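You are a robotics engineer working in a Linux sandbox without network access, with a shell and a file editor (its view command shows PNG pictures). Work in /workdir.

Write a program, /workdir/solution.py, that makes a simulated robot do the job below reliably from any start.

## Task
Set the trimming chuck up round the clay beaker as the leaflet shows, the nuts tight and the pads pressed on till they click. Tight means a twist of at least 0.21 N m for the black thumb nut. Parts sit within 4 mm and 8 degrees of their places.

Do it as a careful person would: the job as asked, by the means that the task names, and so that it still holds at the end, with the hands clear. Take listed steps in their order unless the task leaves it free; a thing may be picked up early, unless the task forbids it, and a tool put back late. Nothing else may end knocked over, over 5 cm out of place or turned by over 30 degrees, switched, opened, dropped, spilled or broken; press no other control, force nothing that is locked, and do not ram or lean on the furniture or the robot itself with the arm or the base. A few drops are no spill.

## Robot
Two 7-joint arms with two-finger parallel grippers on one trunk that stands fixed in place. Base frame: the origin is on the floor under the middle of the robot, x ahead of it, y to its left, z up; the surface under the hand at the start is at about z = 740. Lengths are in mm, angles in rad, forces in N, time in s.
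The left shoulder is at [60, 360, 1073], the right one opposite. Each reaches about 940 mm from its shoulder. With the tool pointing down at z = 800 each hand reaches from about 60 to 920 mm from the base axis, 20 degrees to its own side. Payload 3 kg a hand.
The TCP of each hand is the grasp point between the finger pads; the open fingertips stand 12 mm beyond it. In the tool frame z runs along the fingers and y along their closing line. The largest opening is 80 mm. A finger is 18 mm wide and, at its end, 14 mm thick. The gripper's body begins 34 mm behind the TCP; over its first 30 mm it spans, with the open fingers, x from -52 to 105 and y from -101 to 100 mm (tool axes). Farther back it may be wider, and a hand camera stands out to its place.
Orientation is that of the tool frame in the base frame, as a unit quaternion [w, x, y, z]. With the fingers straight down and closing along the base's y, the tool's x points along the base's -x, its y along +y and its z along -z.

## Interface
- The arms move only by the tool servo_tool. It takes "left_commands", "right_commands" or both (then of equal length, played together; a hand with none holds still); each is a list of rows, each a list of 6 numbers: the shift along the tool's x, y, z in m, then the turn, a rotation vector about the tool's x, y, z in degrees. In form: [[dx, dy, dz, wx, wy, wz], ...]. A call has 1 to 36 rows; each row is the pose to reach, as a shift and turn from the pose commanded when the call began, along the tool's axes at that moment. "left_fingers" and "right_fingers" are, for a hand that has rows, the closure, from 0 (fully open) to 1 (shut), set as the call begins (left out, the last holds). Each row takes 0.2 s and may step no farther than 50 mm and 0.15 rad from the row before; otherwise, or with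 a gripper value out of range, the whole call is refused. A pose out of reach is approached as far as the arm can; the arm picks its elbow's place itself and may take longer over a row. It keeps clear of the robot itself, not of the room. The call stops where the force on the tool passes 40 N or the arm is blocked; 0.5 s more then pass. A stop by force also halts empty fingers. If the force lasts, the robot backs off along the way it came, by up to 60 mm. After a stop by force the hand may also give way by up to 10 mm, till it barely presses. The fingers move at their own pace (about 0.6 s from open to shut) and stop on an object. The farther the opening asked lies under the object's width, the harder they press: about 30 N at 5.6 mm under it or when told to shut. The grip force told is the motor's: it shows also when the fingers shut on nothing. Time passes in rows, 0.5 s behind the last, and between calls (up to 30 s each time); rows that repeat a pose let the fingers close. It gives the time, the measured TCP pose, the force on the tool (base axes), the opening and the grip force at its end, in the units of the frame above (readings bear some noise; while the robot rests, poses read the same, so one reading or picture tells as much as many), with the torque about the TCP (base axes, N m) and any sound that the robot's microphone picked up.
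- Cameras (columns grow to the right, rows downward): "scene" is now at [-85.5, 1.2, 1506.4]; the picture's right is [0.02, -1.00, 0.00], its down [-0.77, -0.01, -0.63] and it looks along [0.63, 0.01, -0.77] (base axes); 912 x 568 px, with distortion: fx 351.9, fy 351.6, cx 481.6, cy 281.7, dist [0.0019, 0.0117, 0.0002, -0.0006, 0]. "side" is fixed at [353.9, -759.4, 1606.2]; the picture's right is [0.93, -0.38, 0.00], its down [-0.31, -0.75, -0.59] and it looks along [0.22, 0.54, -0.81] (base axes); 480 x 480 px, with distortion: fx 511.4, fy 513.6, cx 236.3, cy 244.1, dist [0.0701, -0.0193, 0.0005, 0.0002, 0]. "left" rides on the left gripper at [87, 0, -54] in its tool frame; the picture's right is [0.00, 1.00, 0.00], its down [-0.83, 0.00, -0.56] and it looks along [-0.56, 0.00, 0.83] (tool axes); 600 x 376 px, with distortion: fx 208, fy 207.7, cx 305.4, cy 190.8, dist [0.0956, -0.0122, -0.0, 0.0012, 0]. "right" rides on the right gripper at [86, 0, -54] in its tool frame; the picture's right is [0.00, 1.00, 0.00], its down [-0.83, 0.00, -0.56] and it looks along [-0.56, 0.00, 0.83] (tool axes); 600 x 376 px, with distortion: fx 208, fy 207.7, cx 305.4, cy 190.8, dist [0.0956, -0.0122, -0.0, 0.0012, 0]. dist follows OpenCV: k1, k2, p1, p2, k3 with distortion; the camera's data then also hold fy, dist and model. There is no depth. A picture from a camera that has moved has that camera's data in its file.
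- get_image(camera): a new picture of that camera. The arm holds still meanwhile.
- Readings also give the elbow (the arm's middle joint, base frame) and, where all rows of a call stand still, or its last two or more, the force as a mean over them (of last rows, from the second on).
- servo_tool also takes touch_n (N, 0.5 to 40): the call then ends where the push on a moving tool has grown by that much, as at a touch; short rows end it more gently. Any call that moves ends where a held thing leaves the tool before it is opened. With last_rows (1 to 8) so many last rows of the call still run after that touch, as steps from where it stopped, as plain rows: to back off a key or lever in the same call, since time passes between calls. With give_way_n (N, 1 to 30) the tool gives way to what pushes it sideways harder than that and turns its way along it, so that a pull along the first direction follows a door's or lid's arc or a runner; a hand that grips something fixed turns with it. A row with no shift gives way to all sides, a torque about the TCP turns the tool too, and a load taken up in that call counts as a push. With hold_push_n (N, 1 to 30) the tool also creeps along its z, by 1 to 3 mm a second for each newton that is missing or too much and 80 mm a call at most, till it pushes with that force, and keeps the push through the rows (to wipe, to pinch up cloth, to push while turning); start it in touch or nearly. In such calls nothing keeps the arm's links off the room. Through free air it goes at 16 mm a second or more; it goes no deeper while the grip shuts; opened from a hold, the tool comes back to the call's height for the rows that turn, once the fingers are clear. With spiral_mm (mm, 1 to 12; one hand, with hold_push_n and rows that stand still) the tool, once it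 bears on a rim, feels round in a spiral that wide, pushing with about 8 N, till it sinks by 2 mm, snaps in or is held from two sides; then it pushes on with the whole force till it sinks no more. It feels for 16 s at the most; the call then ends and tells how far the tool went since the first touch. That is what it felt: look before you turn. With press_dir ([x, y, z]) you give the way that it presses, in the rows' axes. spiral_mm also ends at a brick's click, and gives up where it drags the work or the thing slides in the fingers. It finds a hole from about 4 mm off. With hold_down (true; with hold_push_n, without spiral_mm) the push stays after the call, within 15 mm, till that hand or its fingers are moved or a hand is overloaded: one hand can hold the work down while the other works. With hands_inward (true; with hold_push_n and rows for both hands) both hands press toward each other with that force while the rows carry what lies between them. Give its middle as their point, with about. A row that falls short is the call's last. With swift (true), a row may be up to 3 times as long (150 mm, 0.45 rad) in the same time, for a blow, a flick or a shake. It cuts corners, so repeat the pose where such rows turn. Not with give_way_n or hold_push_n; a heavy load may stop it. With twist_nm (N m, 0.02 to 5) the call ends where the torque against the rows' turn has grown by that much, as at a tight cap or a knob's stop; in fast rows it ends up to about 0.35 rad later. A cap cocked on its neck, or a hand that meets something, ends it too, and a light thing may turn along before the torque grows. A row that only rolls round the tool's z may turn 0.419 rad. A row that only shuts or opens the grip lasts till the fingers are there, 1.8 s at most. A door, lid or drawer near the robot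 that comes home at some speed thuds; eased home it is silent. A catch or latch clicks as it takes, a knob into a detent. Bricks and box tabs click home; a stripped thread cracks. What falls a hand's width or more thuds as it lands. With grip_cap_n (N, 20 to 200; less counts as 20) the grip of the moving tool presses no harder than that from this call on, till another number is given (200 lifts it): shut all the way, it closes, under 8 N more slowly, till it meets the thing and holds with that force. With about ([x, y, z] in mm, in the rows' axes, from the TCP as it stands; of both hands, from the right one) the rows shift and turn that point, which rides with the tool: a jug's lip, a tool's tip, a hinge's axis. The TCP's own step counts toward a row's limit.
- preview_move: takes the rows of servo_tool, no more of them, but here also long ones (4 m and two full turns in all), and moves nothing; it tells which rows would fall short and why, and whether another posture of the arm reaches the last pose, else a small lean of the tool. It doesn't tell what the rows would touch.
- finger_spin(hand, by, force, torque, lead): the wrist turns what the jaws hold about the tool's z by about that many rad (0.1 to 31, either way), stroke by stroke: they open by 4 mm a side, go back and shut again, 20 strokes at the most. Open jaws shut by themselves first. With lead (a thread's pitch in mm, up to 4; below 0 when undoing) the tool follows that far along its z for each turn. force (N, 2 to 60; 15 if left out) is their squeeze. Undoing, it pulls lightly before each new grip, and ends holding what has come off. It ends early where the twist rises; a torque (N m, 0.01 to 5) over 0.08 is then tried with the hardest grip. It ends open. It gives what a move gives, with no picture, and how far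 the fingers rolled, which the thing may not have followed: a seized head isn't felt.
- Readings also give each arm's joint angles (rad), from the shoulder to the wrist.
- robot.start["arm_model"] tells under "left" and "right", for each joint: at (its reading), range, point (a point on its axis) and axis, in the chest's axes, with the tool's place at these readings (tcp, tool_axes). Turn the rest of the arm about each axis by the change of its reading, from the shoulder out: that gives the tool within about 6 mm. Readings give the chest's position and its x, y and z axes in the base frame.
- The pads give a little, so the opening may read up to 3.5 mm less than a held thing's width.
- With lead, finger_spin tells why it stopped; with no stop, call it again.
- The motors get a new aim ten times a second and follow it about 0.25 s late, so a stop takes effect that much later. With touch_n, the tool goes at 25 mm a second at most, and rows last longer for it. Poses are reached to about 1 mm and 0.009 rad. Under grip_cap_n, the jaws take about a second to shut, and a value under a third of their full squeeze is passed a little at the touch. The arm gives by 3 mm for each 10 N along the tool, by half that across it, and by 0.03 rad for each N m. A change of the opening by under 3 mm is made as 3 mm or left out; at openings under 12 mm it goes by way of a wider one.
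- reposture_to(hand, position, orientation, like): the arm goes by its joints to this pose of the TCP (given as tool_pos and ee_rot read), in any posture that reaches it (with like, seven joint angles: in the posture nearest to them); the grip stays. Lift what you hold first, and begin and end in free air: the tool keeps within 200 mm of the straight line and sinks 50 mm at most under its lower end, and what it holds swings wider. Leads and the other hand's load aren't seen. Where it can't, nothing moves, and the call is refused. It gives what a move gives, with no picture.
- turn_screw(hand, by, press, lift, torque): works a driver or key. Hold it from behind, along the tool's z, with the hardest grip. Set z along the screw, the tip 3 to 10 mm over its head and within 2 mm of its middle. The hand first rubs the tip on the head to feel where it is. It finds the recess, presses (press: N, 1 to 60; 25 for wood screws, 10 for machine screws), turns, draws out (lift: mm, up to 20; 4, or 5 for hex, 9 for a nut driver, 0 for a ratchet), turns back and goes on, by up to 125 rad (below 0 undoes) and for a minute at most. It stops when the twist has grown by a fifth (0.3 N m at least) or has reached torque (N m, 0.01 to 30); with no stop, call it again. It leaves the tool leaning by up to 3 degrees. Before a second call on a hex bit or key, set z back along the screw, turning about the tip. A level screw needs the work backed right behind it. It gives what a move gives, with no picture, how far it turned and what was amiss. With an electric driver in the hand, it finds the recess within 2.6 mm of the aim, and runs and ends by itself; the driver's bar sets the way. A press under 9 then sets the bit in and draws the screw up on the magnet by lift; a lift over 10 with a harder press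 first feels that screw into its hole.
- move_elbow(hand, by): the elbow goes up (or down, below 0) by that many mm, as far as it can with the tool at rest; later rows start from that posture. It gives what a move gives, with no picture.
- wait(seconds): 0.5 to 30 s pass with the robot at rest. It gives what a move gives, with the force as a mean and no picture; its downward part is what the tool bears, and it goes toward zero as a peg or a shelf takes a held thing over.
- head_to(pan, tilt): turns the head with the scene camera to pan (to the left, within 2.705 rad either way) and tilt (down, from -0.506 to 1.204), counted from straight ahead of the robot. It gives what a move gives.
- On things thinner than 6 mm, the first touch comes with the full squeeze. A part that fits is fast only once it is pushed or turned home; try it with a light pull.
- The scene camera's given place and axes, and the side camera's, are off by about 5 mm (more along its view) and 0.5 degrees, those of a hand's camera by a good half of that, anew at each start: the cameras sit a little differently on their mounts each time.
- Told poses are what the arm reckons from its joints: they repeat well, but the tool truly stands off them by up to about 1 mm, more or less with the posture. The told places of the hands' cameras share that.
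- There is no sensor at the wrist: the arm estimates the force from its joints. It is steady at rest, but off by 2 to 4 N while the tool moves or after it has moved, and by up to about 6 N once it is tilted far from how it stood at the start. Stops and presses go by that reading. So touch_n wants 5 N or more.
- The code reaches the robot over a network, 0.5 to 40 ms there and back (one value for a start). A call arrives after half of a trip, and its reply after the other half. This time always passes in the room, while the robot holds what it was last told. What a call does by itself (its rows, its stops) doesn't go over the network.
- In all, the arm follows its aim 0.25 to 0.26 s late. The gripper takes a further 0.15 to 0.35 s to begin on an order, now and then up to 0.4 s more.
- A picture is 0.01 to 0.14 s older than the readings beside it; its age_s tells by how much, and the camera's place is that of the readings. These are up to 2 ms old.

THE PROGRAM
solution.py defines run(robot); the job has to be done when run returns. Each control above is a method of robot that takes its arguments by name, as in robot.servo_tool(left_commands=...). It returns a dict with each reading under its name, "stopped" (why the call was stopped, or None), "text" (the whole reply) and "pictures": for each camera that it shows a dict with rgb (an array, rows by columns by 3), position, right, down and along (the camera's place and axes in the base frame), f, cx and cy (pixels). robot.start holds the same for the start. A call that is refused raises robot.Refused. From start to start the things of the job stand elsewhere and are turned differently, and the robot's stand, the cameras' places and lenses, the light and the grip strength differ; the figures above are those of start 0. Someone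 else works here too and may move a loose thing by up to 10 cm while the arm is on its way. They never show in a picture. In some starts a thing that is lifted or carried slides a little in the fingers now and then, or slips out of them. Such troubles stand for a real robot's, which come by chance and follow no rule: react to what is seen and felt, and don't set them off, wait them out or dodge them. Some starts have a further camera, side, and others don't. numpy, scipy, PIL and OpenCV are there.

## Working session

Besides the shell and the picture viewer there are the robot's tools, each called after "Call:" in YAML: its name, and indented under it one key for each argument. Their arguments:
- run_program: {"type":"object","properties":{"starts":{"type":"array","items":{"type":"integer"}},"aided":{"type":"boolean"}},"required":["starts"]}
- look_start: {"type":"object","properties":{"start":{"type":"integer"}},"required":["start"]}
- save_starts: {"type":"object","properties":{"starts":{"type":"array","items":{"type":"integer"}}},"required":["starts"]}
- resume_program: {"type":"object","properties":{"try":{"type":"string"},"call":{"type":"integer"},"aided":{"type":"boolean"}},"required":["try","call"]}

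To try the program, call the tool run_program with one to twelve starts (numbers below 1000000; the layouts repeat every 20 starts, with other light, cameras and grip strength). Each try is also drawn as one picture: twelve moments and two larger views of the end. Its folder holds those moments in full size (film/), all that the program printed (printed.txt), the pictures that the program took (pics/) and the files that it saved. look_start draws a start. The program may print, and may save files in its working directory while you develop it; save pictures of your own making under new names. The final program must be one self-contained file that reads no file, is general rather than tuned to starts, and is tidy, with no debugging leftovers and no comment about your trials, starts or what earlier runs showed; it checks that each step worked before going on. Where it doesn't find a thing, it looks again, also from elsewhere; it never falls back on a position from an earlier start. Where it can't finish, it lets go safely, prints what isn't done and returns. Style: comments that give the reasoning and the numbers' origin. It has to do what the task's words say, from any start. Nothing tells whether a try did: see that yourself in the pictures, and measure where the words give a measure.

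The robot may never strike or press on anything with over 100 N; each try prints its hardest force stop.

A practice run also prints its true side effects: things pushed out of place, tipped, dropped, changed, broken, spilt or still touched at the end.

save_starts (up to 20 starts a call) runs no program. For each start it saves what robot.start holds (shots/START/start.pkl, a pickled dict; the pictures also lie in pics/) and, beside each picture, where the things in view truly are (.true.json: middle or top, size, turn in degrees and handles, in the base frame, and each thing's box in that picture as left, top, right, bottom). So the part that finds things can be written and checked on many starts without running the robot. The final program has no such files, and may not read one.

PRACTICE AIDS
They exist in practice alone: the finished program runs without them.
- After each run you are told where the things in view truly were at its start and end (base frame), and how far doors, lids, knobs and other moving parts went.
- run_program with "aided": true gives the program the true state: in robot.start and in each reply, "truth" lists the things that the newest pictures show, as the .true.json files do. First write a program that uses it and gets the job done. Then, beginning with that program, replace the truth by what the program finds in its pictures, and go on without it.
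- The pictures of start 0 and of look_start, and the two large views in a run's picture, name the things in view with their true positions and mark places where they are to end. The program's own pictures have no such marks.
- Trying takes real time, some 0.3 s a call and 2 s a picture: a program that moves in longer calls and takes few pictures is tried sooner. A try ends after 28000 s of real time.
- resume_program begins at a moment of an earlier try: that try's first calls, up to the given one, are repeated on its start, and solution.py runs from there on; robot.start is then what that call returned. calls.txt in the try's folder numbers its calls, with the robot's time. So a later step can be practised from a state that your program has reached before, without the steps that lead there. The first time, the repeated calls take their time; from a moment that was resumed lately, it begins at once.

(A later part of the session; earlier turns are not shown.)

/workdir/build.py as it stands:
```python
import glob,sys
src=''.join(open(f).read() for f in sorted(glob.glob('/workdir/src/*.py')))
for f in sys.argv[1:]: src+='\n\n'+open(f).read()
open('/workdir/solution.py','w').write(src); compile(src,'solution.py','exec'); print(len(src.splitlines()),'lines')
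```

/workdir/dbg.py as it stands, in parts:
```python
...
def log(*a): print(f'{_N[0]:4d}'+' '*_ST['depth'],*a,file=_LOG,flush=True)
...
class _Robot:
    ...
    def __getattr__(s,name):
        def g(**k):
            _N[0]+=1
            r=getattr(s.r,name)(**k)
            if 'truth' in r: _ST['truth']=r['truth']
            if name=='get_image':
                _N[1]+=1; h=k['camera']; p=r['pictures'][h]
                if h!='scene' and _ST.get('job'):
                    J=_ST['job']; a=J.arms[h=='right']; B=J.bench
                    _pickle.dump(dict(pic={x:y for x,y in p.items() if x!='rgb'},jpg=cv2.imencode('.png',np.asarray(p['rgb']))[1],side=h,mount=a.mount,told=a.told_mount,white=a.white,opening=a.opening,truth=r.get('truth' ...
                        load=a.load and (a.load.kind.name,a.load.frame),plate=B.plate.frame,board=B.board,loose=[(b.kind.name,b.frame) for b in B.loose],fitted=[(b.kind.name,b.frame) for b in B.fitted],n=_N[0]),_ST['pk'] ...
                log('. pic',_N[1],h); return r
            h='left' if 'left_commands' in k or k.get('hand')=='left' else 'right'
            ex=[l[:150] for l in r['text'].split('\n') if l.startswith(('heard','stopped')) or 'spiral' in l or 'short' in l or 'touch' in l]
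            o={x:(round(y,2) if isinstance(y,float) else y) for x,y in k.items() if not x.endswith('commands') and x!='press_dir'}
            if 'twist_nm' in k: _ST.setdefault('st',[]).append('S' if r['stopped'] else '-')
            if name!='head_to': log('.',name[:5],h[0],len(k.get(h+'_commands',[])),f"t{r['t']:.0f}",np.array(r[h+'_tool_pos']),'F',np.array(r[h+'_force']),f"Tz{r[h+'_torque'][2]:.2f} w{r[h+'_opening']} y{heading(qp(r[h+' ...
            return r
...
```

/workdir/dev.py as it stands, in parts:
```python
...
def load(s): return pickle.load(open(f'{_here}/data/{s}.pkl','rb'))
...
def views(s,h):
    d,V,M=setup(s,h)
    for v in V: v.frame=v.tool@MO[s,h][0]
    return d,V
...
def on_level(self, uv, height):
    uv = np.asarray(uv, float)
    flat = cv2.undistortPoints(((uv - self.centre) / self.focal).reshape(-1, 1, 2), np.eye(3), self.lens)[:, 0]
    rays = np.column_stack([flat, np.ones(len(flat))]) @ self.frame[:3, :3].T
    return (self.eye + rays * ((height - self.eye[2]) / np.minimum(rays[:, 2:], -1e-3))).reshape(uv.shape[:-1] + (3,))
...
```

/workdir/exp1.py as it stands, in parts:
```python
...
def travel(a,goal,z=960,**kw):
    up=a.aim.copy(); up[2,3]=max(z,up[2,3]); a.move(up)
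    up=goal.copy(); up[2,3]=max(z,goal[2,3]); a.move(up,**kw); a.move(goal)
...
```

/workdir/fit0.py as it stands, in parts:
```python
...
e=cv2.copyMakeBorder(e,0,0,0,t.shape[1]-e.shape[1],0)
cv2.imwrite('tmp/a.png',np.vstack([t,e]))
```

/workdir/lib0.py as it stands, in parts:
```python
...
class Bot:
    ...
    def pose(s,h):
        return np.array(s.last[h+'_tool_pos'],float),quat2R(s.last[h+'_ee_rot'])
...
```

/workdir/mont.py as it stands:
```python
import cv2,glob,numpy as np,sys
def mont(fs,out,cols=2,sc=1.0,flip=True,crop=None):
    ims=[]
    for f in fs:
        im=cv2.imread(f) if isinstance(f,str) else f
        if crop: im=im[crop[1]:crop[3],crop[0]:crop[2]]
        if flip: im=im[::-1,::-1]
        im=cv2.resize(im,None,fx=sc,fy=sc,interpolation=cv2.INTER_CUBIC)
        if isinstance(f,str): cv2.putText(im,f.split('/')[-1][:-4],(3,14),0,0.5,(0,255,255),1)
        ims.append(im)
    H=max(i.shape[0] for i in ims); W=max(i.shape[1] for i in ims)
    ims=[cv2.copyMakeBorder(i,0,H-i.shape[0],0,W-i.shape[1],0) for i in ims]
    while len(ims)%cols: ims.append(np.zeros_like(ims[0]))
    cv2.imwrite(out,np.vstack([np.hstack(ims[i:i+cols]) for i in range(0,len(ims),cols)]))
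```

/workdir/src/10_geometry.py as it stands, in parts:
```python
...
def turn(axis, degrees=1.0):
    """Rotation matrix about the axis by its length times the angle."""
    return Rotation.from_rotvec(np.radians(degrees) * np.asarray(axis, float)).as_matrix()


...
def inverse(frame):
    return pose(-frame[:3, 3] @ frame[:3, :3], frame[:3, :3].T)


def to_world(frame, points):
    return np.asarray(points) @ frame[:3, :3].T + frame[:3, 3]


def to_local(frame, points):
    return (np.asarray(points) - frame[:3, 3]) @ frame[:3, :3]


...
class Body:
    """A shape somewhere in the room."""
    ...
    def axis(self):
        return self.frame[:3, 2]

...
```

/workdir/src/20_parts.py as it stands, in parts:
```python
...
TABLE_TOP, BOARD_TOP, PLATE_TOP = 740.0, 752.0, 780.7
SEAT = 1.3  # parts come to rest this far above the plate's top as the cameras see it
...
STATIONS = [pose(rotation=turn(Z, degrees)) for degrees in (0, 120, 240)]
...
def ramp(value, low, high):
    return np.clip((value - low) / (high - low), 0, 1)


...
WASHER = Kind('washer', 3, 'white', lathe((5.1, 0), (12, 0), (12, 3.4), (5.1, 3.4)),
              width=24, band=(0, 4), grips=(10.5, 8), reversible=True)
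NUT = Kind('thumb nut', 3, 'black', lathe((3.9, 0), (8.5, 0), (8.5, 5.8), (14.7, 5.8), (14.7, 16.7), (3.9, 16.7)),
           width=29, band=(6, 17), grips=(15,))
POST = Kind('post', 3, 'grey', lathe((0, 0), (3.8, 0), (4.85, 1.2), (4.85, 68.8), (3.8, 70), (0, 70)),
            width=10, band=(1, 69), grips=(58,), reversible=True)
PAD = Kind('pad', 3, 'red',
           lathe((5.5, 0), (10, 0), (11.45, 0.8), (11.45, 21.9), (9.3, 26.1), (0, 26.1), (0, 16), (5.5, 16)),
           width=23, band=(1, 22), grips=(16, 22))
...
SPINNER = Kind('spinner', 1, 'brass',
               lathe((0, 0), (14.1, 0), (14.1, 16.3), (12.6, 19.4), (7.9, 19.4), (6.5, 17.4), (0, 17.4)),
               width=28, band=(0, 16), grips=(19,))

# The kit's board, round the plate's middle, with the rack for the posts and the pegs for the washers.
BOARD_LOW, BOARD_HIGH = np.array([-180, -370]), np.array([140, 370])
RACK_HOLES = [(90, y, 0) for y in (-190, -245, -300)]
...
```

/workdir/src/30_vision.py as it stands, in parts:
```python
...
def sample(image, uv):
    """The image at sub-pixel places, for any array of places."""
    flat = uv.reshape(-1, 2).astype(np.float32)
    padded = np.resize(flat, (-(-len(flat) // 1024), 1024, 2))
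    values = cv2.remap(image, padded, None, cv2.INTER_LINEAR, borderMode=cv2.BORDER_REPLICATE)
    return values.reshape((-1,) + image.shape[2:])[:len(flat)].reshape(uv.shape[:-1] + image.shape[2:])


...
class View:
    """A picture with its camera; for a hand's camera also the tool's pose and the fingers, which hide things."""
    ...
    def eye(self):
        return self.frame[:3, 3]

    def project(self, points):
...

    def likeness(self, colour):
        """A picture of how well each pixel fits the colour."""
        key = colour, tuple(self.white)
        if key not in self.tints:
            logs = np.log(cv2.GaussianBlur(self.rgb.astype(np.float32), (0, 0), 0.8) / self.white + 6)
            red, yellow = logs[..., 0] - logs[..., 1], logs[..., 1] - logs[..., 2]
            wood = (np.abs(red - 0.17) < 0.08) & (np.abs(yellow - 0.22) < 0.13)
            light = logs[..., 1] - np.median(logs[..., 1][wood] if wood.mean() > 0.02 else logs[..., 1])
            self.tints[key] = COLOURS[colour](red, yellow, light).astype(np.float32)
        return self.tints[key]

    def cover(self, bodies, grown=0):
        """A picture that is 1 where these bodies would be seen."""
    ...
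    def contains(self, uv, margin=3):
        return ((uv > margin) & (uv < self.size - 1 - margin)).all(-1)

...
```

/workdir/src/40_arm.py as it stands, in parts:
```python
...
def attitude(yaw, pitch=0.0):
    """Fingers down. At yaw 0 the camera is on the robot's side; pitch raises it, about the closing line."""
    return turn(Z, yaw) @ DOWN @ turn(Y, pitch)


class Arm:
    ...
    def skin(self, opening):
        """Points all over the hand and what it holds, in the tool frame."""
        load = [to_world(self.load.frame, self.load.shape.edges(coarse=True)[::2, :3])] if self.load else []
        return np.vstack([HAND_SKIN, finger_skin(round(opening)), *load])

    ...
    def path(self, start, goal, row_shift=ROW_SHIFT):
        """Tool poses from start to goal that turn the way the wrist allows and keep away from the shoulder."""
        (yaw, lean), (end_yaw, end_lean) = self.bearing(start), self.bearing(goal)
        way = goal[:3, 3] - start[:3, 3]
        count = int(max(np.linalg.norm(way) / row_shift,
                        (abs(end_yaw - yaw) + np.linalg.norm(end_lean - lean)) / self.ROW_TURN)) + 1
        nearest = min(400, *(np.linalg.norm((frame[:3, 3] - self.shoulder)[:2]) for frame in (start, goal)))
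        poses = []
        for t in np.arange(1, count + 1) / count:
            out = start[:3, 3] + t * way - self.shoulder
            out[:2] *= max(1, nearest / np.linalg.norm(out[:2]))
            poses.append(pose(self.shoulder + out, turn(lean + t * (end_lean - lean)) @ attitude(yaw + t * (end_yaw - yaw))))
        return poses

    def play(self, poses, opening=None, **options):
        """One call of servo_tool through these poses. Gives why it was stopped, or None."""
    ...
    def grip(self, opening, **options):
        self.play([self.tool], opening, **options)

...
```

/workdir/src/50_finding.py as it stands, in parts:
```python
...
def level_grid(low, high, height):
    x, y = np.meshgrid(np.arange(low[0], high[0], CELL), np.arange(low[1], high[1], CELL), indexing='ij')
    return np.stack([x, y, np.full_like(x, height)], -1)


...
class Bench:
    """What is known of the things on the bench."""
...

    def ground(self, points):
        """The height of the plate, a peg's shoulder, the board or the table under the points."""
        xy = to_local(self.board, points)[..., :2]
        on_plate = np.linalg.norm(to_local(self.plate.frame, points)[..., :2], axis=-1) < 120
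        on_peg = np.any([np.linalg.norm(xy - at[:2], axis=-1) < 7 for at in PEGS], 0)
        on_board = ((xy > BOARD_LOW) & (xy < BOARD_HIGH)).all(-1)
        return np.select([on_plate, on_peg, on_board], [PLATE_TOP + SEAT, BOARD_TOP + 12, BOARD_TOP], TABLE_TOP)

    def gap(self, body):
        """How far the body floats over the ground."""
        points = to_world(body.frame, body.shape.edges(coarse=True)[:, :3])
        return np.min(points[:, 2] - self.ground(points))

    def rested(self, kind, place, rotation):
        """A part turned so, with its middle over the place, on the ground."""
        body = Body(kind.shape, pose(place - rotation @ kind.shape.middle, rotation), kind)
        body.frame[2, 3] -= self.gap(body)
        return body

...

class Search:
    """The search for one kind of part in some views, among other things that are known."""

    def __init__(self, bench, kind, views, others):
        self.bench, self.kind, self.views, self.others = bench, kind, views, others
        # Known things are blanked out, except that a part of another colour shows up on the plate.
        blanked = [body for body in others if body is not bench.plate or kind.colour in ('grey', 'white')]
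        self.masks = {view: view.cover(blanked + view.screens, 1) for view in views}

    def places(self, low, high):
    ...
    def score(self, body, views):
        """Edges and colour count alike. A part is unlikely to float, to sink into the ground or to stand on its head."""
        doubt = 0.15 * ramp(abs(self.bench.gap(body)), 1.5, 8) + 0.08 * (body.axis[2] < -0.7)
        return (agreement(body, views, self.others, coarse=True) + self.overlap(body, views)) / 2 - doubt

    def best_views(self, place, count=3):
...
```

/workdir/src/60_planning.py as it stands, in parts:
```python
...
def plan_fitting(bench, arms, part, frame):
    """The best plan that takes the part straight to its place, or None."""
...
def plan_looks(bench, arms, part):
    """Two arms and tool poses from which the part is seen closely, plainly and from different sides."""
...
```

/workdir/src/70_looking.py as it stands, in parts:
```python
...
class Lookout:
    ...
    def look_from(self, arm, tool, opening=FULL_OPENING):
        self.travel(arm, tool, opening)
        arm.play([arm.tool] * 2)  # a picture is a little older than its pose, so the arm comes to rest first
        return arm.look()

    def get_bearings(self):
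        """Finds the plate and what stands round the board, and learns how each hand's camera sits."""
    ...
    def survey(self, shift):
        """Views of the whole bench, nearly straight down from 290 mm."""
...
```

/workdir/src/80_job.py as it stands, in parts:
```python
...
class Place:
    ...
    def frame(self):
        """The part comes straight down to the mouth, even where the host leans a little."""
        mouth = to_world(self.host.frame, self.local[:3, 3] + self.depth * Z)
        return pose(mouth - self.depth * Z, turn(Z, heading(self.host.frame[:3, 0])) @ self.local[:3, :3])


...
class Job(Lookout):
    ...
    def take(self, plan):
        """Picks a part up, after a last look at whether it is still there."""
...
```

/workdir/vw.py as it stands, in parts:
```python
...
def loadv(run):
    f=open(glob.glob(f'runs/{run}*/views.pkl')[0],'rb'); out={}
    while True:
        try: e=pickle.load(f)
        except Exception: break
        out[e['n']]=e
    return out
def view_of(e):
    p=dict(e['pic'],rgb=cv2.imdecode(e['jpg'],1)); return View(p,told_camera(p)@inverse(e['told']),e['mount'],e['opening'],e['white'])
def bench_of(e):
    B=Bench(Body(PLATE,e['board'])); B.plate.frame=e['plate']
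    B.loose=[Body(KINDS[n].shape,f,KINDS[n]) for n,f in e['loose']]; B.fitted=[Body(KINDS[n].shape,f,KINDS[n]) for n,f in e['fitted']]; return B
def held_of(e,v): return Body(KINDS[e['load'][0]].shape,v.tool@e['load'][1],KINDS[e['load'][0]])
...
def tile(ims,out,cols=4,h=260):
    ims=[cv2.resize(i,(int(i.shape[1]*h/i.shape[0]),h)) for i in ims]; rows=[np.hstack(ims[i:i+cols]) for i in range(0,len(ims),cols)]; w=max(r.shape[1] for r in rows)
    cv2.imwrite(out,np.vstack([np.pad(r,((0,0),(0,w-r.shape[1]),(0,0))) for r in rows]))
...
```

```bash
cd /workdir && export OMP_NUM_THREADS=1 OPENBLAS_NUM_THREADS=1
python - <<'E'
def sub(f,a,b):
    s=open(f).read(); assert s.count(a)==1,(f,a,s.count(a)); open(f,'w').write(s.replace(a,b))
sub('dbg.py',"                    _pickle.dump(dict(pic","                    if _N[1]%80==0: _ST['pk']=open(f'views{_N[1]}.pkl','wb')\n                    _pickle.dump(dict(by=[b.frame for b in B.bystanders if b.shape is LEAFLET],pic")
sub('vw.py',"""    f=open(glob.glob(f'runs/{run}*/views.pkl')[0],'rb'); out={}
    while True:
        try: e=pickle.load(f)
        except Exception: break
        out[e['n']]=e
""","""    out={}
    for name in sorted(glob.glob(f'runs/{run}/views*.pkl')):
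        f=open(name,'rb')
        while True:
            try: e=pickle.load(f)
            except Exception: break
            out[e['n']]=e
    out=dict(sorted(out.items()))
""")
sub('vw.py',"B.plate.frame=e['plate']\n","B.plate.frame=e['plate']; B.bystanders=[Body(LEAFLET,f) for f in e.get('by',())]\n")
E
cat > tmp/s29.py <<'E'
import sys; sys.path.insert(0,'/workdir')
from vw import *
V=loadv('018_start29'); ns=list(V); print(ns)
sv=ns[6:12]; ims=[]
for n in sv:
    v=view_of(V[n]); ims+= [v.rgb[::-1,::-1,::-1].copy(), np.repeat((255*v.likeness('grey')).astype(np.uint8)[::-1,::-1,None],3,2)]
tile(ims,'tmp/a.png',cols=4,h=230)
E
python tmp/s29.py
```

```text
[7, 10, 13, 17, 20, 23, 26, 29, 32, 36, 39, 42, 45, 48, 51, 54, 59, 62, 67, 70, 78, 81, 89, 93, 98, 101, 104, 107, 112, 115, 123, 126, 131, 136, 140, 143, 146, 149, 152, 155, 160, 163, 168, 173, 178, 183, 188, 191]
```

View /workdir/tmp/a.png

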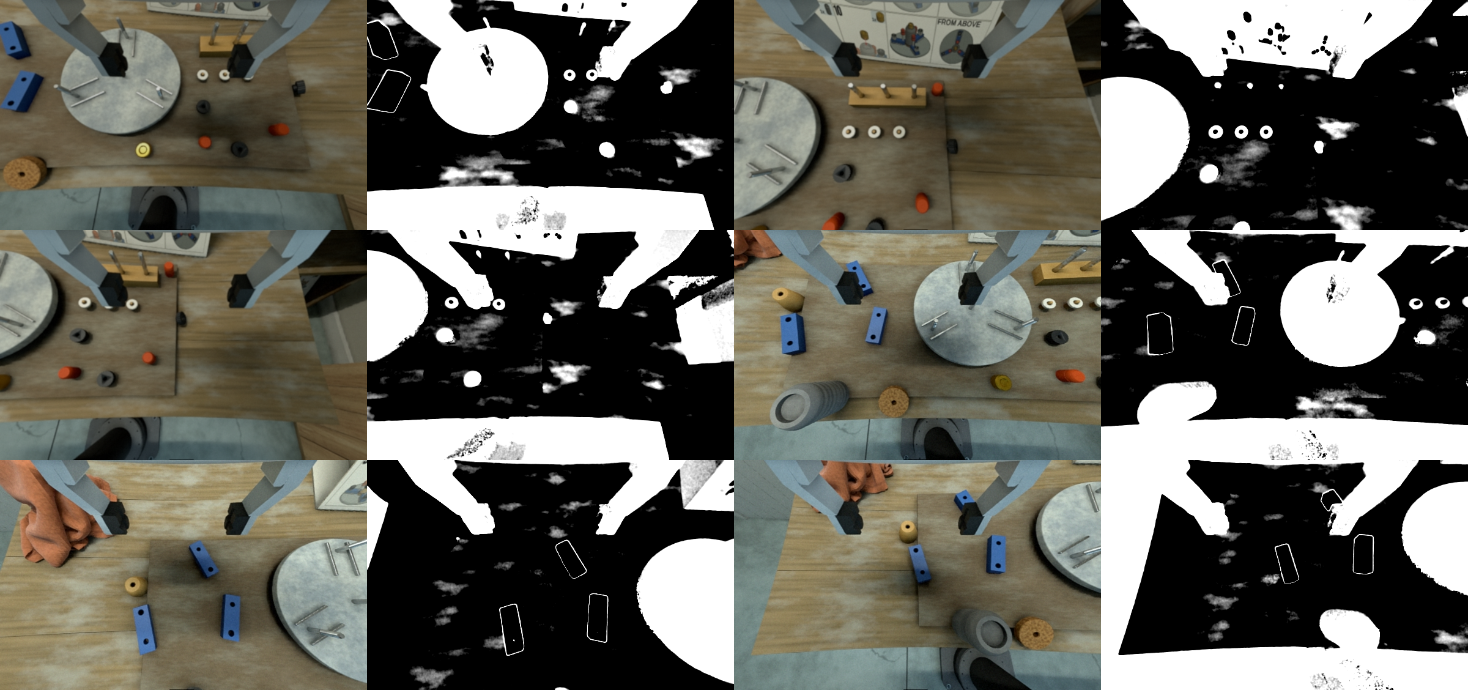

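```bash
cd /workdir && export OMP_NUM_THREADS=1 OPENBLAS_NUM_THREADS=1; cat t_find.py | head -60; cat > tmp/tab.py <<'E'
import sys; sys.path.insert(0,'/workdir')
from dev import *
ims=[]
for s in (1,9,12,18):
    c=pickle.load(open(f'data/bench{s}.pkl','rb')); B=Bench(Body(PLATE,c['plate']))
    d=load(s); e=[e for e in d['log'] if e['cam']=='scene'][-1]; v=View(e['pic'])
    g=to_world(B.board,level_grid((-350,-750),(550,750),-12))
    im=sample(v.rgb,v.project(g))[::-1,::-1,::-1].copy()
    for x in range(-300,550,100): cv2.line(im,(0,int((550-x)/3)),(8,int((550-x)/3)),(0,0,255))
    for y in range(-700,750,100): cv2.line(im,(int((750-y)/3),292),(int((750-y)/3),299),(0,0,255))
    ims.append(cv2.resize(im,None,fx=1.3,fy=1.3))
cv2.imwrite('tmp/a.png',np.vstack([np.hstack(ims[:2]),np.hstack(ims[2:])]))
from vw import *
V=loadv('018_start29'); ns=list(V); vs=[view_of(V[n]) for n in ns[6:12]]; B=bench_of(V[ns[12]])
for name,pts in [(f'front y{y}',np.array([(x,y,-12) for x in range(-200,-270,-1)])) for y in (-450,-300,100,400,500)]+[(f'side x{x} {s}',np.array([(x,s*y,-12) for y in range(540,680)])) for x in (-180,-50,50) for s in (1,-1)]:
    out=[]
    for v in vs:
        uv=v.project(to_world(B.board,pts.astype(float)))
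        if v.contains(uv).all():
            c=sample(v.channels,uv); out.append(pts[np.linalg.norm(c[2:]-c[:-2],axis=1).argmax()+1][:2].tolist())
    print(name,out)
E
python tmp/tab.py
```

```text
from dev import *
WORD={MAT:'mat',CONE:'cone',JAW:'jaw',WASHER:'washer',NUT:'nut',POST:'post',PAD:'pad',BEAKER:'beaker',SPINNER:'spinner'}
def scene_of(s):
    V=[]
    for h in('left','right'):
        d,vs=views(s,h); w=white_of([v for v in vs if v.tag=='plate'][0],Body(PLATE,MO[s,h][1]))
        for v in vs: v.white=w
        V+=vs
    B=Bench(Body(PLATE,MO[s,'left'][1])); v=View([e for e in d['log'] if e['cam']=='scene'][0]['pic'])
    _,p=find_plate([v],B.board[:2,3]-40,B.board[:2,3]+40); v.frame=shifted(v.frame,B.plate.frame[:3,3]-p.frame[:3,3]); v.white=white_of(v,B.plate); B.note_bystanders(v)
    return d,B,V
if __name__=='__main__':
  for s in map(int,sys.argv[1:]):
    d,B,V=scene_of(s); S=[v for v in V if v.tag in('survey','plate')]; t0=time.time(); o=''
    B.loose=[Body(POST.shape,B.board@pose(p),POST) for p in RACK_HOLES]+[Body(WASHER.shape,B.board@pose(p)@pose(12*Z),WASHER) for p in PEGS]
    for k in(JAW,PAD,SPINNER,CONE,MAT,BEAKER,NUT):
        o+=' '+WORD[k][:3]+' '
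        for i in range(k.count):
            se=Search(B,k,S,B.things()); c=[]
            for p in itertools.islice((p for p in se.places(B.board[:2,3]+(-240,-500),B.board[:2,3]+(190,560)) if min(b.distance(p[None])[0] for b in B.bystanders)>0),4):
                c.append(se.part_at(p))
                if c[-1][0]>0.6: break
            x,b=max(c,key=lambda x:x[0]); B.loose.append(b); o+=f'{100*x:.0f}'+'*'*(len(c)-1)+','
    for t in d['truth'][1:]:
        bs=[b for b in B.loose if t['name'].endswith(WORD[b.kind])]
        if not bs: o+=' MISS '+t['name']; continue
        b=min(bs,key=lambda b:np.linalg.norm(b.middle-t['centre'])); e=np.linalg.norm(b.middle-t['centre']); tl=angle(b.axis,Z)
        ye=abs((heading(b.frame[:3,0])-t['yaw']+180)%360-180) if b.kind is JAW else 0
        if e>2.5 or abs(tl-t['tilt'])>6 or ye>5: o+=f" !{WORD[b.kind]} e{e:.0f} tilt {tl:.0f}/{t['tilt']} y{ye:.0f}"
    print(s,f'{time.time()-t0:.0f}s',o,[(WORD[b.kind],round(angle(b.axis,Z))) for b in B.loose if b.kind in(NUT,PAD) and angle(b.axis,Z)>8],flush=True)
    pickle.dump([(WORD[b.kind],b.frame) for b in B.loose],open(f'data/found{s}.pkl','wb'))
front y-450 [[-218, -450]]
front y-300 [[-220, -300], [-219, -300]]
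front y100 [[-220, 100], [-220, 100], [-220, 100]]
front y400 [[-221, 400]]
front y500 [[-222, 500]]
side x-180 1 [[-180, 674]]
side x-180 -1 [[-180, -676]]
side x-50 1 [[-50, 674]]
side x-50 -1 [[-50, -676]]
side x50 1 [[50, 558]]
side x50 -1 [[50, -675], [50, -677]]
```

View /workdir/tmp/a.png

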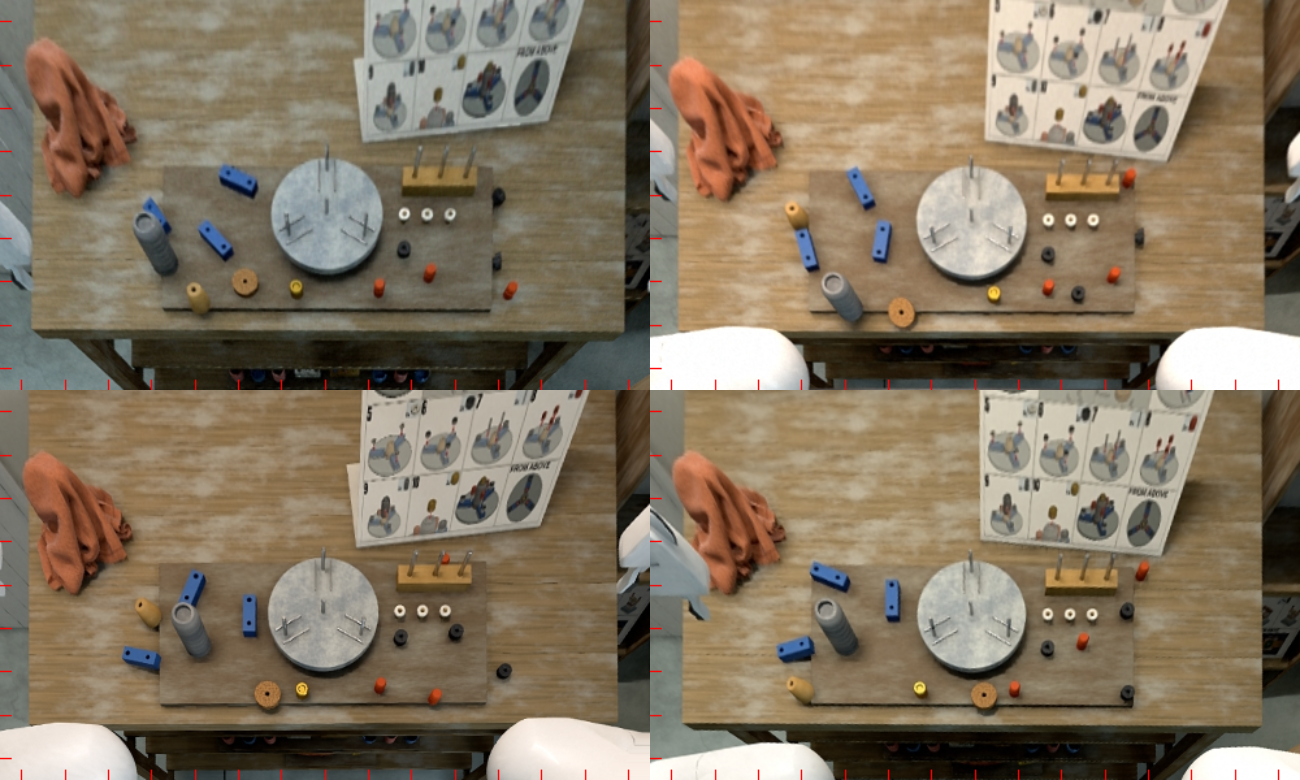

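```bash
cd /workdir && export OMP_NUM_THREADS=1 OPENBLAS_NUM_THREADS=1; python - <<'E'
def sub(f,a,b):
    s=open(f).read(); assert s.count(a)==1,(f,a,s.count(a)); open(f,'w').write(s.replace(a,b))
f='src/30_vision.py'
sub(f,'''    def likeness(self, colour):''','''    def on_level(self, height):
        """For each pixel, the point of this level that lies behind it."""
        flat = (np.mgrid[:self.size[0], :self.size[1]].T - self.centre) / self.focal
        flat = cv2.undistortPoints(flat.reshape(-1, 1, 2), np.eye(3), self.lens).reshape(flat.shape)
        rays = flat @ self.frame[:3, :2].T + self.frame[:3, 2]
        return self.eye + rays * (height - self.eye[2]) / np.minimum(rays[..., 2:], -1e-3)

    def likeness(self, colour):''')
f='src/20_parts.py'
sub(f,"""# The kit's board, round the plate's middle, with the rack for the posts and the pegs for the washers.
""","""# The table and the kit's board, round the plate's middle, with the rack for the posts and the pegs for the washers.
TABLE_LOW, TABLE_HIGH = np.array([-220, -675]), np.array([550, 675])
""")
f='src/50_finding.py'
sub(f,'''    def ground(self, points):''','''    def is_open(self, points):
        """Whether the points lie over the table, but not by or under the leaflet."""
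        xy = to_local(self.board, points)[..., :2]
        behind, aside, _ = np.moveaxis(to_local(self.bystanders[-1].frame, points), -1, 0)
        return ((xy > TABLE_LOW + 6) & (xy < TABLE_HIGH - 6)).all(-1) & ((behind < -10) | (np.abs(aside) > 240))

    def ground(self, points):''')
sub(f,"""        self.masks = {view: view.cover(blanked + view.screens, 1) for view in views}
""","""        self.masks = {view: view.cover(blanked + view.screens, 1) | background(bench, view) for view in views}
""")
sub(f,'''class Search:''','''@functools.lru_cache(8)
def background(bench, view):
    """The floor and the leaflet, which are as grey as some of the parts."""
    return ~bench.is_open(view.on_level(TABLE_TOP)) | view.cover(bench.bystanders[-1:])


class Search:''')
sub(f,"""        doubt = 0.15 * ramp(abs(self.bench.gap(body)), 1.5, 8) + 0.08 * (body.axis[2] < -0.7)
""","""        doubt = 0.15 * ramp(abs(self.bench.gap(body)), 1.5, 8) + 0.08 * (body.axis[2] < -0.7)
        doubt += not self.bench.is_open(body.middle)
""")
f='src/40_arm.py'
sub(f,"""            poses.append(pose(self.shoulder + out, turn(lean + t * (end_lean - lean)) @ attitude(yaw + t * (end_yaw - yaw))))
        return poses
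""","""            poses.append(pose(self.shoulder + out, turn(lean + t * (end_lean - lean)) @ attitude(yaw + t * (end_yaw - yaw))))
        longest = np.linalg.norm(np.diff([frame[:3, 3] for frame in [start, *poses]], axis=0), axis=1).max()
        return poses if longest < 1.1 * self.ROW_SHIFT else self.path(start, goal, 0.8 * row_shift)
""")
E
grep -n -A8 "def on_level" dev.py; cat > tmp/e7.py <<'E'


def _drops(robot,seed):
    rng=np.random.default_rng(seed); job=Job(robot); job.get_bearings(); B=job.bench
    for kind,r,z in [(POST,42.7,0)]*3+[(WASHER,94.3,18)]*3+[(PAD,42.7,55)]*2+[(SPINNER,0,94),(NUT,94.3,29)]:
        done=_ST.setdefault('done',[]); frame=B.plate.frame@STATIONS[rng.integers(3)]@pose((r,0,SEAT+z))
        plans=[p for b in B.loose if b.kind is kind and (p:=plan_fitting(B,job.arms,b,frame))]
        try:
            plan=min(plans,key=lambda p:p.cost); job.take(plan); a=plan.arm
            goal=plan.frame@inverse(a.load.frame); t=rng.uniform(0.05,0.8); tool=a.tool.copy(); tool[:3,3]+=t*(goal-a.tool)[:3,3]
            low=to_world(a.tool,a.skin(a.opening))[:,2].min(); tool[2,3]=a.tool[2,3]+856-low
            job.travel(a,tool); a.load=None; a.grip(kind.width+15); robot.wait(seconds=2); log('DROP',kind.name,tool[:3,3])
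        except (Mishap,ValueError) as e: log('skip',e)
    for shift in ((0,0,0),(70,-70,0)): log('SURVEY'); job.survey(shift)
    tr=robot.get_image(camera='scene')['truth']
    for t in tr:
        k={'post':POST,'sher':WASHER}.get(t['name'][-4:])
        if k and t['centre'][2]>735:
            log('TRUE',t['name'],t['centre'],t['tilt'],t['yaw'])
            try: [job.look_from(a,tool) for a,tool in plan_looks(B,job.arms,B.rested(k,np.array(t['centre']),np.eye(3)))]
            except Mishap as e: log('skip',e)
def run(robot): _drops(_Robot(robot),int(abs(robot.start['left_tool_pos'][0])*10))
E
python build.py dbg.py tmp/e7.py
```

```text
40:def on_level(self, uv, height):
41-    uv = np.asarray(uv, float)
42-    flat = cv2.undistortPoints(((uv - self.centre) / self.focal).reshape(-1, 1, 2), np.eye(3), self.lens)[:, 0]
43-    rays = np.column_stack([flat, np.ones(len(flat))]) @ self.frame[:3, :3].T
44-    return (self.eye + rays * ((height - self.eye[2]) / np.minimum(rays[:, 2:], -1e-3))).reshape(uv.shape[:-1] + (3,))
45-View.on_level=on_level
1922 lines
```

Call:
run_program:
  starts: [28,29,38,23]
  aided: true

```text
start 28: the program ran to its end; ended at 629 s after 442 calls; force stops 3, the hardest at 53 N; side effects: none; picture: runs/023_start28/film.png
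truly, at the start (base frame, mm): chuck plate middle [615.0, 75.0, 789.0], turned -90.0 degrees; chuck jaw middle [741.0, 439.0, 761.0], turned -153.0 degrees; nylon washer middle [630.0, -95.0, 766.0], turned -90.0 degrees; steel chuck post middle [705.0, -115.0, 787.0], turned -90.0 degrees; chuck jaw middle [442.0, 360.0, 761.0], turned -18.0 degrees; nylon washer middle [630.0, -145.0, 766.0], turned -90.0 degrees; steel chuck post middle [705.0, -170.0, 787.0], turned -90.0 degrees; chuck jaw middle [640.0, 445.0, 761.0], turned -64.0 degrees; nylon washer middle [630.0, -195.0, 766.0], turned -90.0 degrees; steel chuck post middle [705.0, -225.0, 787.0], turned -90.0 degrees; cork mat middle [713.0, 256.0, 758.0], turned -163.0 degrees; wooden centring cone middle [557.0, 305.0, 771.0], turned 79.0 degrees; upturned clay beaker middle [473.0, 520.0, 769.0], turned -1.0 degrees; brass trimming spinner middle [470.0, 160.0, 762.0], turned -90.0 degrees; black thumb nut middle [534.0, -116.0, 760.0], turned 58.0 degrees; rubber pad middle [481.0, -124.0, 765.0], turned -107.0 degrees
truly, at the end (base frame, mm): chuck plate middle [615.0, 75.0, 789.0], turned -90.0 degrees; chuck jaw middle [741.0, 439.0, 761.0], turned -153.0 degrees; nylon washer middle [630.0, -95.0, 766.0], turned -90.0 degrees; steel chuck post middle [694.0, -68.0, 787.0], turned -90.0 degrees; chuck jaw middle [442.0, 360.0, 761.0], turned -18.0 degrees; nylon washer middle [630.0, -145.0, 766.0], turned -90.0 degrees; steel chuck post middle [675.0, -14.0, 817.0], turned -89.0 degrees; chuck jaw middle [640.0, 445.0, 761.0], turned -64.0 degrees; nylon washer middle [630.0, -195.0, 766.0], turned -90.0 degrees; steel chuck post middle [705.0, -225.0, 787.0], turned -90.0 degrees; cork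 mat middle [713.0, 256.0, 758.0], turned -163.0 degrees; wooden centring cone middle [557.0, 305.0, 771.0], turned 79.0 degrees; upturned clay beaker middle [473.0, 520.0, 769.0], turned -1.0 degrees; brass trimming spinner middle [524.0, 130.0, 792.0], turned -90.0 degrees; black thumb nut middle [633.0, -8.0, 790.0], turned 57.0 degrees; rubber pad middle [510.0, -11.0, 763.0], turned -117.0 degrees

start 29: the program ran to its end; ended at 607 s after 432 calls; force stops 0; side effects: none; picture: runs/023_start29/film.png
truly, at the start (base frame, mm): chuck plate middle [515.0, 25.0, 789.0], turned -90.0 degrees; chuck jaw middle [484.0, 226.0, 761.0], turned -9.0 degrees; nylon washer middle [530.0, -145.0, 766.0], turned -90.0 degrees; steel chuck post middle [605.0, -165.0, 787.0], turned -90.0 degrees; chuck jaw middle [603.0, 273.0, 761.0], turned 27.0 degrees; nylon washer middle [530.0, -195.0, 766.0], turned -90.0 degrees; steel chuck post middle [605.0, -220.0, 787.0], turned -90.0 degrees; chuck jaw middle [464.0, 392.0, 761.0], turned -165.0 degrees; nylon washer middle [530.0, -245.0, 766.0], turned -90.0 degrees; steel chuck post middle [605.0, -275.0, 787.0], turned -90.0 degrees; cork mat middle [328.0, 183.0, 756.0], turned -141.0 degrees; wooden centring cone middle [544.0, 418.0, 759.0], turned -172.0 degrees; upturned clay beaker middle [340.0, 300.0, 796.0], turned 59.0 degrees; brass trimming spinner middle [365.0, -24.0, 762.0], turned 171.0 degrees; black thumb nut middle [455.0, -145.0, 760.0], turned 90.0 degrees; rubber pad middle [380.0, -145.0, 765.0], turned 90.0 degrees
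truly, at the end (base frame, mm): chuck plate middle [515.0, 25.0, 789.0], turned -90.0 degrees; chuck jaw middle [484.0, 226.0, 761.0], turned -9.0 degrees; nylon washer middle [584.0, -29.0, 784.0], turned -90.0 degrees; steel chuck post middle [576.0, -136.0, 757.0], turned 98.0 degrees; chuck jaw middle [603.0, 273.0, 761.0], turned 27.0 degrees; nylon washer middle [518.0, -167.0, 754.0], turned -90.0 degrees; steel chuck post middle [653.0, -196.0, 762.0], turned -43.0 degrees; chuck jaw middle [464.0, 392.0, 761.0], turned -165.0 degrees; nylon washer middle [493.0, -135.0, 754.0], turned -91.0 degrees; steel chuck post middle [568.0, -108.0, 757.0], turned -51.0 degrees; cork mat middle [328.0, 183.0, 756.0], turned -141.0 degrees; wooden centring cone middle [544.0, 418.0, 759.0], turned -172.0 degrees; upturned clay beaker middle [340.0, 300.0, 796.0], turned 59.0 degrees; brass trimming spinner middle [470.0, 13.0, 792.0], turned 171.0 degrees; black thumb nut middle [319.0, -95.0, 754.0], turned 88.0 degrees; rubber pad middle [409.0, -93.0, 765.0], turned 90.0 degrees

start 38: the program ran to its end; ended at 628 s after 416 calls; force stops 3, the hardest at 76 N; side effects: none; picture: runs/023_start38/film.png
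truly, at the start (base frame, mm): chuck plate middle [565.0, 75.0, 789.0], turned -90.0 degrees; chuck jaw middle [613.0, 255.0, 761.0], turned -180.0 degrees; nylon washer middle [580.0, -95.0, 766.0], turned -90.0 degrees; steel chuck post middle [655.0, -115.0, 787.0], turned -90.0 degrees; chuck jaw middle [505.0, 477.0, 756.0], turned -81.0 degrees; nylon washer middle [580.0, -145.0, 766.0], turned -90.0 degrees; steel chuck post middle [655.0, -170.0, 787.0], turned -90.0 degrees; chuck jaw middle [665.0, 397.0, 761.0], turned -112.0 degrees; nylon washer middle [580.0, -195.0, 766.0], turned -90.0 degrees; steel chuck post middle [655.0, -225.0, 787.0], turned -90.0 degrees; cork mat middle [399.0, 48.0, 758.0], turned -86.0 degrees; wooden centring cone middle [409.0, 463.0, 766.0], turned 164.0 degrees; upturned clay beaker middle [522.0, 365.0, 796.0], turned 162.0 degrees; brass trimming spinner middle [409.0, 191.0, 762.0], turned 48.0 degrees; black thumb nut middle [505.0, -95.0, 760.0], turned 90.0 degrees; rubber pad middle [411.0, -21.0, 765.0], turned 168.0 degrees
truly, at the end (base frame, mm): chuck plate middle [565.0, 75.0, 789.0], turned -90.0 degrees; chuck jaw middle [612.0, 255.0, 761.0], turned -180.0 degrees; nylon washer middle [580.0, -95.0, 766.0], turned -90.0 degrees; steel chuck post middle [636.0, -38.0, 787.0], turned -90.0 degrees; chuck jaw middle [505.0, 477.0, 756.0], turned -81.0 degrees; nylon washer middle [588.0, -150.0, 763.0], turned -109.0 degrees; steel chuck post middle [566.0, -6.0, 817.0], turned -90.0 degrees; chuck jaw middle [665.0, 397.0, 761.0], turned -112.0 degrees; nylon washer middle [580.0, -195.0, 766.0], turned -90.0 degrees; steel chuck post middle [628.0, -157.0, 757.0], turned 176.0 degrees; cork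 mat middle [397.0, 46.0, 758.0], turned -87.0 degrees; wooden centring cone middle [409.0, 463.0, 766.0], turned 164.0 degrees; upturned clay beaker middle [522.0, 365.0, 796.0], turned 162.0 degrees; brass trimming spinner middle [413.0, 110.0, 767.0], turned -69.0 degrees; black thumb nut middle [513.0, 47.0, 790.0], turned 91.0 degrees; rubber pad middle [486.0, 53.0, 795.0], turned 168.0 degrees

start 23: the program ran to its end; ended at 605 s after 429 calls; force stops 0; side effects: none; picture: runs/023_start23/film.png
truly, at the start (base frame, mm): chuck plate middle [665.0, 25.0, 789.0], turned -90.0 degrees; chuck jaw middle [791.0, 237.0, 761.0], turned 84.0 degrees; nylon washer middle [680.0, -145.0, 766.0], turned -90.0 degrees; steel chuck post middle [755.0, -165.0, 787.0], turned -90.0 degrees; chuck jaw middle [737.0, 274.0, 761.0], turned 97.0 degrees; nylon washer middle [680.0, -195.0, 766.0], turned -90.0 degrees; steel chuck post middle [755.0, -220.0, 787.0], turned -90.0 degrees; chuck jaw middle [666.0, 428.0, 749.0], turned -2.0 degrees; nylon washer middle [680.0, -245.0, 766.0], turned -90.0 degrees; steel chuck post middle [755.0, -275.0, 787.0], turned -90.0 degrees; cork mat middle [474.0, 215.0, 755.0], turned 0.0 degrees; wooden centring cone middle [516.0, 302.0, 771.0], turned 123.0 degrees; upturned clay beaker middle [504.0, 380.0, 796.0], turned 177.0 degrees; brass trimming spinner middle [520.0, 110.0, 762.0], turned -90.0 degrees; black thumb nut middle [515.0, 53.0, 760.0], turned 3.0 degrees; rubber pad middle [506.0, -103.0, 765.0], turned 13.0 degrees
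truly, at the end (base frame, mm): chuck plate middle [665.0, 25.0, 789.0], turned -90.0 degrees; chuck jaw middle [791.0, 237.0, 761.0], turned 84.0 degrees; nylon washer middle [671.0, -161.0, 757.0], turned 33.0 degrees; steel chuck post middle [706.0, -21.0, 787.0], turned -129.0 degrees; chuck jaw middle [737.0, 274.0, 761.0], turned 97.0 degrees; nylon washer middle [700.0, -142.0, 754.0], turned -87.0 degrees; steel chuck post middle [693.0, 6.0, 787.0], turned -109.0 degrees; chuck jaw middle [666.0, 428.0, 749.0], turned -2.0 degrees; nylon washer middle [633.0, 24.0, 784.0], turned -90.0 degrees; steel chuck post middle [676.0, -181.0, 757.0], turned 69.0 degrees; cork mat middle [474.0, 215.0, 755.0], turned 0.0 degrees; wooden centring cone middle [516.0, 302.0, 771.0], turned 123.0 degrees; upturned clay beaker middle [504.0, 380.0, 796.0], turned 177.0 degrees; brass trimming spinner middle [589.0, 73.0, 792.0], turned -90.0 degrees; black thumb nut middle [599.0, 43.0, 790.0], turned 9.0 degrees; rubber pad middle [506.0, -103.0, 765.0], turned 13.0 degrees
```

```bash
cd /workdir && export OMP_NUM_THREADS=1 OPENBLAS_NUM_THREADS=1; sed -i '40,45d' dev.py; mkdir -p keep; grep -h "passed its limit" runs/023*/log.txt | cut -c1-200; grep -h "= .* post\[\|= .*beaker\[" runs/023*/log.txt | cut -c1-70 | paste - - - ; cat > tmp/d1.py <<'E'
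import sys,re; sys.path.insert(0,'/workdir')
from vw import *
def cases(run):
    V=loadv(run); out=[]; sv=[]
    for l in open(f'runs/{run}/log.txt'):
        n=int(l[:4])
        if 'SURVEY' in l: sv.append(n)
        if 'TRUE' in l:
            m=re.search(r'TRUE (.*) \[(.*)\] (\S+) (\S+)',l); k=POST if 'post' in m[1] else WASHER
            out.append((k,np.array(eval(m[2])),float(m[3]),float(m[4]),[x for x in V if x>n][:2],n))
    s1=[x for x in V if sv[0]<x<=sv[1]]; s2=[x for x in V if sv[1]<x<=out[0][5]]
    return V,out,s1,s2
if __name__=='__main__':
    ims=[]
    for s in (23,28,29,38):
        V,C,_,_=cases(f'023_start{s}')
        for k,c,tilt,yaw,ns,_ in C:
            if k is POST:
                for n in ns:
                    v=view_of(V[n]); uv=v.project(c).astype(int); lo=np.clip(uv-80,0,v.size-160)
                    im=v.rgb[lo[1]:lo[1]+160,lo[0]:lo[0]+160,::-1]; g=np.repeat((255*v.likeness('grey')[lo[1]:lo[1]+160,lo[0]:lo[0]+160,None]).astype(np.uint8),3,2)
                    ims+=[im.copy(),g]
    tile(ims,'tmp/a.png',cols=8,h=180)
E
python tmp/d1.py
```

```text
 290  . servo l 2 t401 [638.5 -94.8 809.9] F [-0.3 -0.2  1.3] Tz-0.09 w36.1 y-29.40  ['stopped in row 2 (left hand): the force on the tool passed its limit at 53 N (the readings are from after the sto
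 290  !! Mishap('stopped in row 2 (left hand): the force on the tool passed its limit at 53 N (the readings are from after the stop); the commanded pose is now the measured one')
 290 skip stopped in row 2 (left hand): the force on the tool passed its limit at 53 N (the readings are from after the stop); the commanded pose is now the measured one
 293  . servo l 1 t405 [637.  -92.8 812.4] F [ 0.2 -0.3  1.5] Tz-0.15 w36.1 y-29.66 {'left_fingers': 0.55} ['stopped in row 1 (left hand): the force on the tool passed its limit at 52 N (the readings 
 293  !! Mishap('stopped in row 1 (left hand): the force on the tool passed its limit at 52 N (the readings are from after the stop); the commanded pose is now the measured one')
 293 skip stopped in row 1 (left hand): the force on the tool passed its limit at 52 N (the readings are from after the stop); the commanded pose is now the measured one
 295  . servo l 1 t409 [635.7 -93.6 813. ] F [-0.5 -1.5  0.1] Tz-0.14 w36.1 y-29.89 {'left_fingers': 0.55} ['stopped in row 1 (left hand): the force on the tool passed its limit at 40 N (the readings 
 295  !! Mishap('stopped in row 1 (left hand): the force on the tool passed its limit at 40 N (the readings are from after the stop); the commanded pose is now the measured one')
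 295 skip stopped in row 1 (left hand): the force on the tool passed its limit at 40 N (the readings are from after the stop); the commanded pose is now the measured one
 264  . servo r 3 t388 [588.7 -98.6 833.8] F [1.7 0.1 5.3] Tz0.10 w36.0 y86.19 {'right_fingers': 0.55} ['stopped in row 3 (right hand): the force on the tool passed its limit at 76 N (the readings are
 264  !! Mishap('stopped in row 3 (right hand): the force on the tool passed its limit at 76 N (the readings are from after the stop); the commanded pose is now the measured one')
 264 skip stopped in row 3 (right hand): the force on the tool passed its limit at 76 N (the readings are from after the stop); the commanded pose is now the measured one
 265  . servo r 1 t391 [590.  -92.7 829.6] F [0.6 2.  1.1] Tz0.18 w36.0 y89.03 {'right_fingers': 0.55} ['stopped in row 1 (right hand): the force on the tool passed its limit at 57 N (the readings are
 265  !! Mishap('stopped in row 1 (right hand): the force on the tool passed its limit at 57 N (the readings are from after the stop); the commanded pose is now the measured one')
 265 skip stopped in row 1 (right hand): the force on the tool passed its limit at 57 N (the readings are from after the stop); the commanded pose is now the measured one
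 269  . servo l 4 t403 [583.3 -95.5 812.3] F [-0.8  1.6  4. ] Tz0.15 w36.0 y0.12  ['stopped in row 4 (left hand): the force on the tool passed its limit at 52 N (the readings are from after the stop);
 269  !! Mishap('stopped in row 4 (left hand): the force on the tool passed its limit at 52 N (the readings are from after the stop); the commanded pose is now the measured one')
 269 skip stopped in row 4 (left hand): the force on the tool passed its limit at 52 N (the readings are from after the stop); the commanded pose is now the measured one
  48   = 0.72 beaker[504.  379.9 796. ] t0	 107   = 0.62 post[ 754.8 -165.1  787. ] t0	 113   = 0.49 post[ 754.5 -220.6  787. ] t0
 119   = 0.53 post[ 754.6 -275.4  787. ] t0	 219   = 0.53 post[ 754.8 -275.4  787. ] t0	  48   = 0.73 beaker[472.9 518.9 767.9] t91
 137   = 0.52 post[ 705.3 -114.4  787. ] t0	 143   = 0.48 post[ 705.3 -169.3  787. ] t0	 149   = 0.41 post[ 706.1 -223.9  787. ] t0
 234   = 0.16 post[773.2 346.  744.5] t93	 257   = 0.09 post[ 721.1 -180.6  756.8] t90	  80   = 0.75 beaker[339.5 300.3 795.9] t0
 150   = 0.51 post[ 604.8 -274.5  787. ] t0	 156   = 0.53 post[ 604.8 -219.7  787. ] t0	 162   = 0.62 post[ 604.9 -164.6  787. ] t0
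  48   = 0.76 beaker[522.6 365.1 796. ] t0	 136   = 0.64 post[ 654.9 -115.4  787. ] t0	 142   = 0.65 post[ 655.  -170.5  787. ] t0
 149   = 0.53 post[ 654.9 -225.6  787. ] t0	 231   = 0.66 post[ 654.8 -170.4  787. ] t0	 252   = 0.53 post[ 654.7 -225.3  787. ] t0
```

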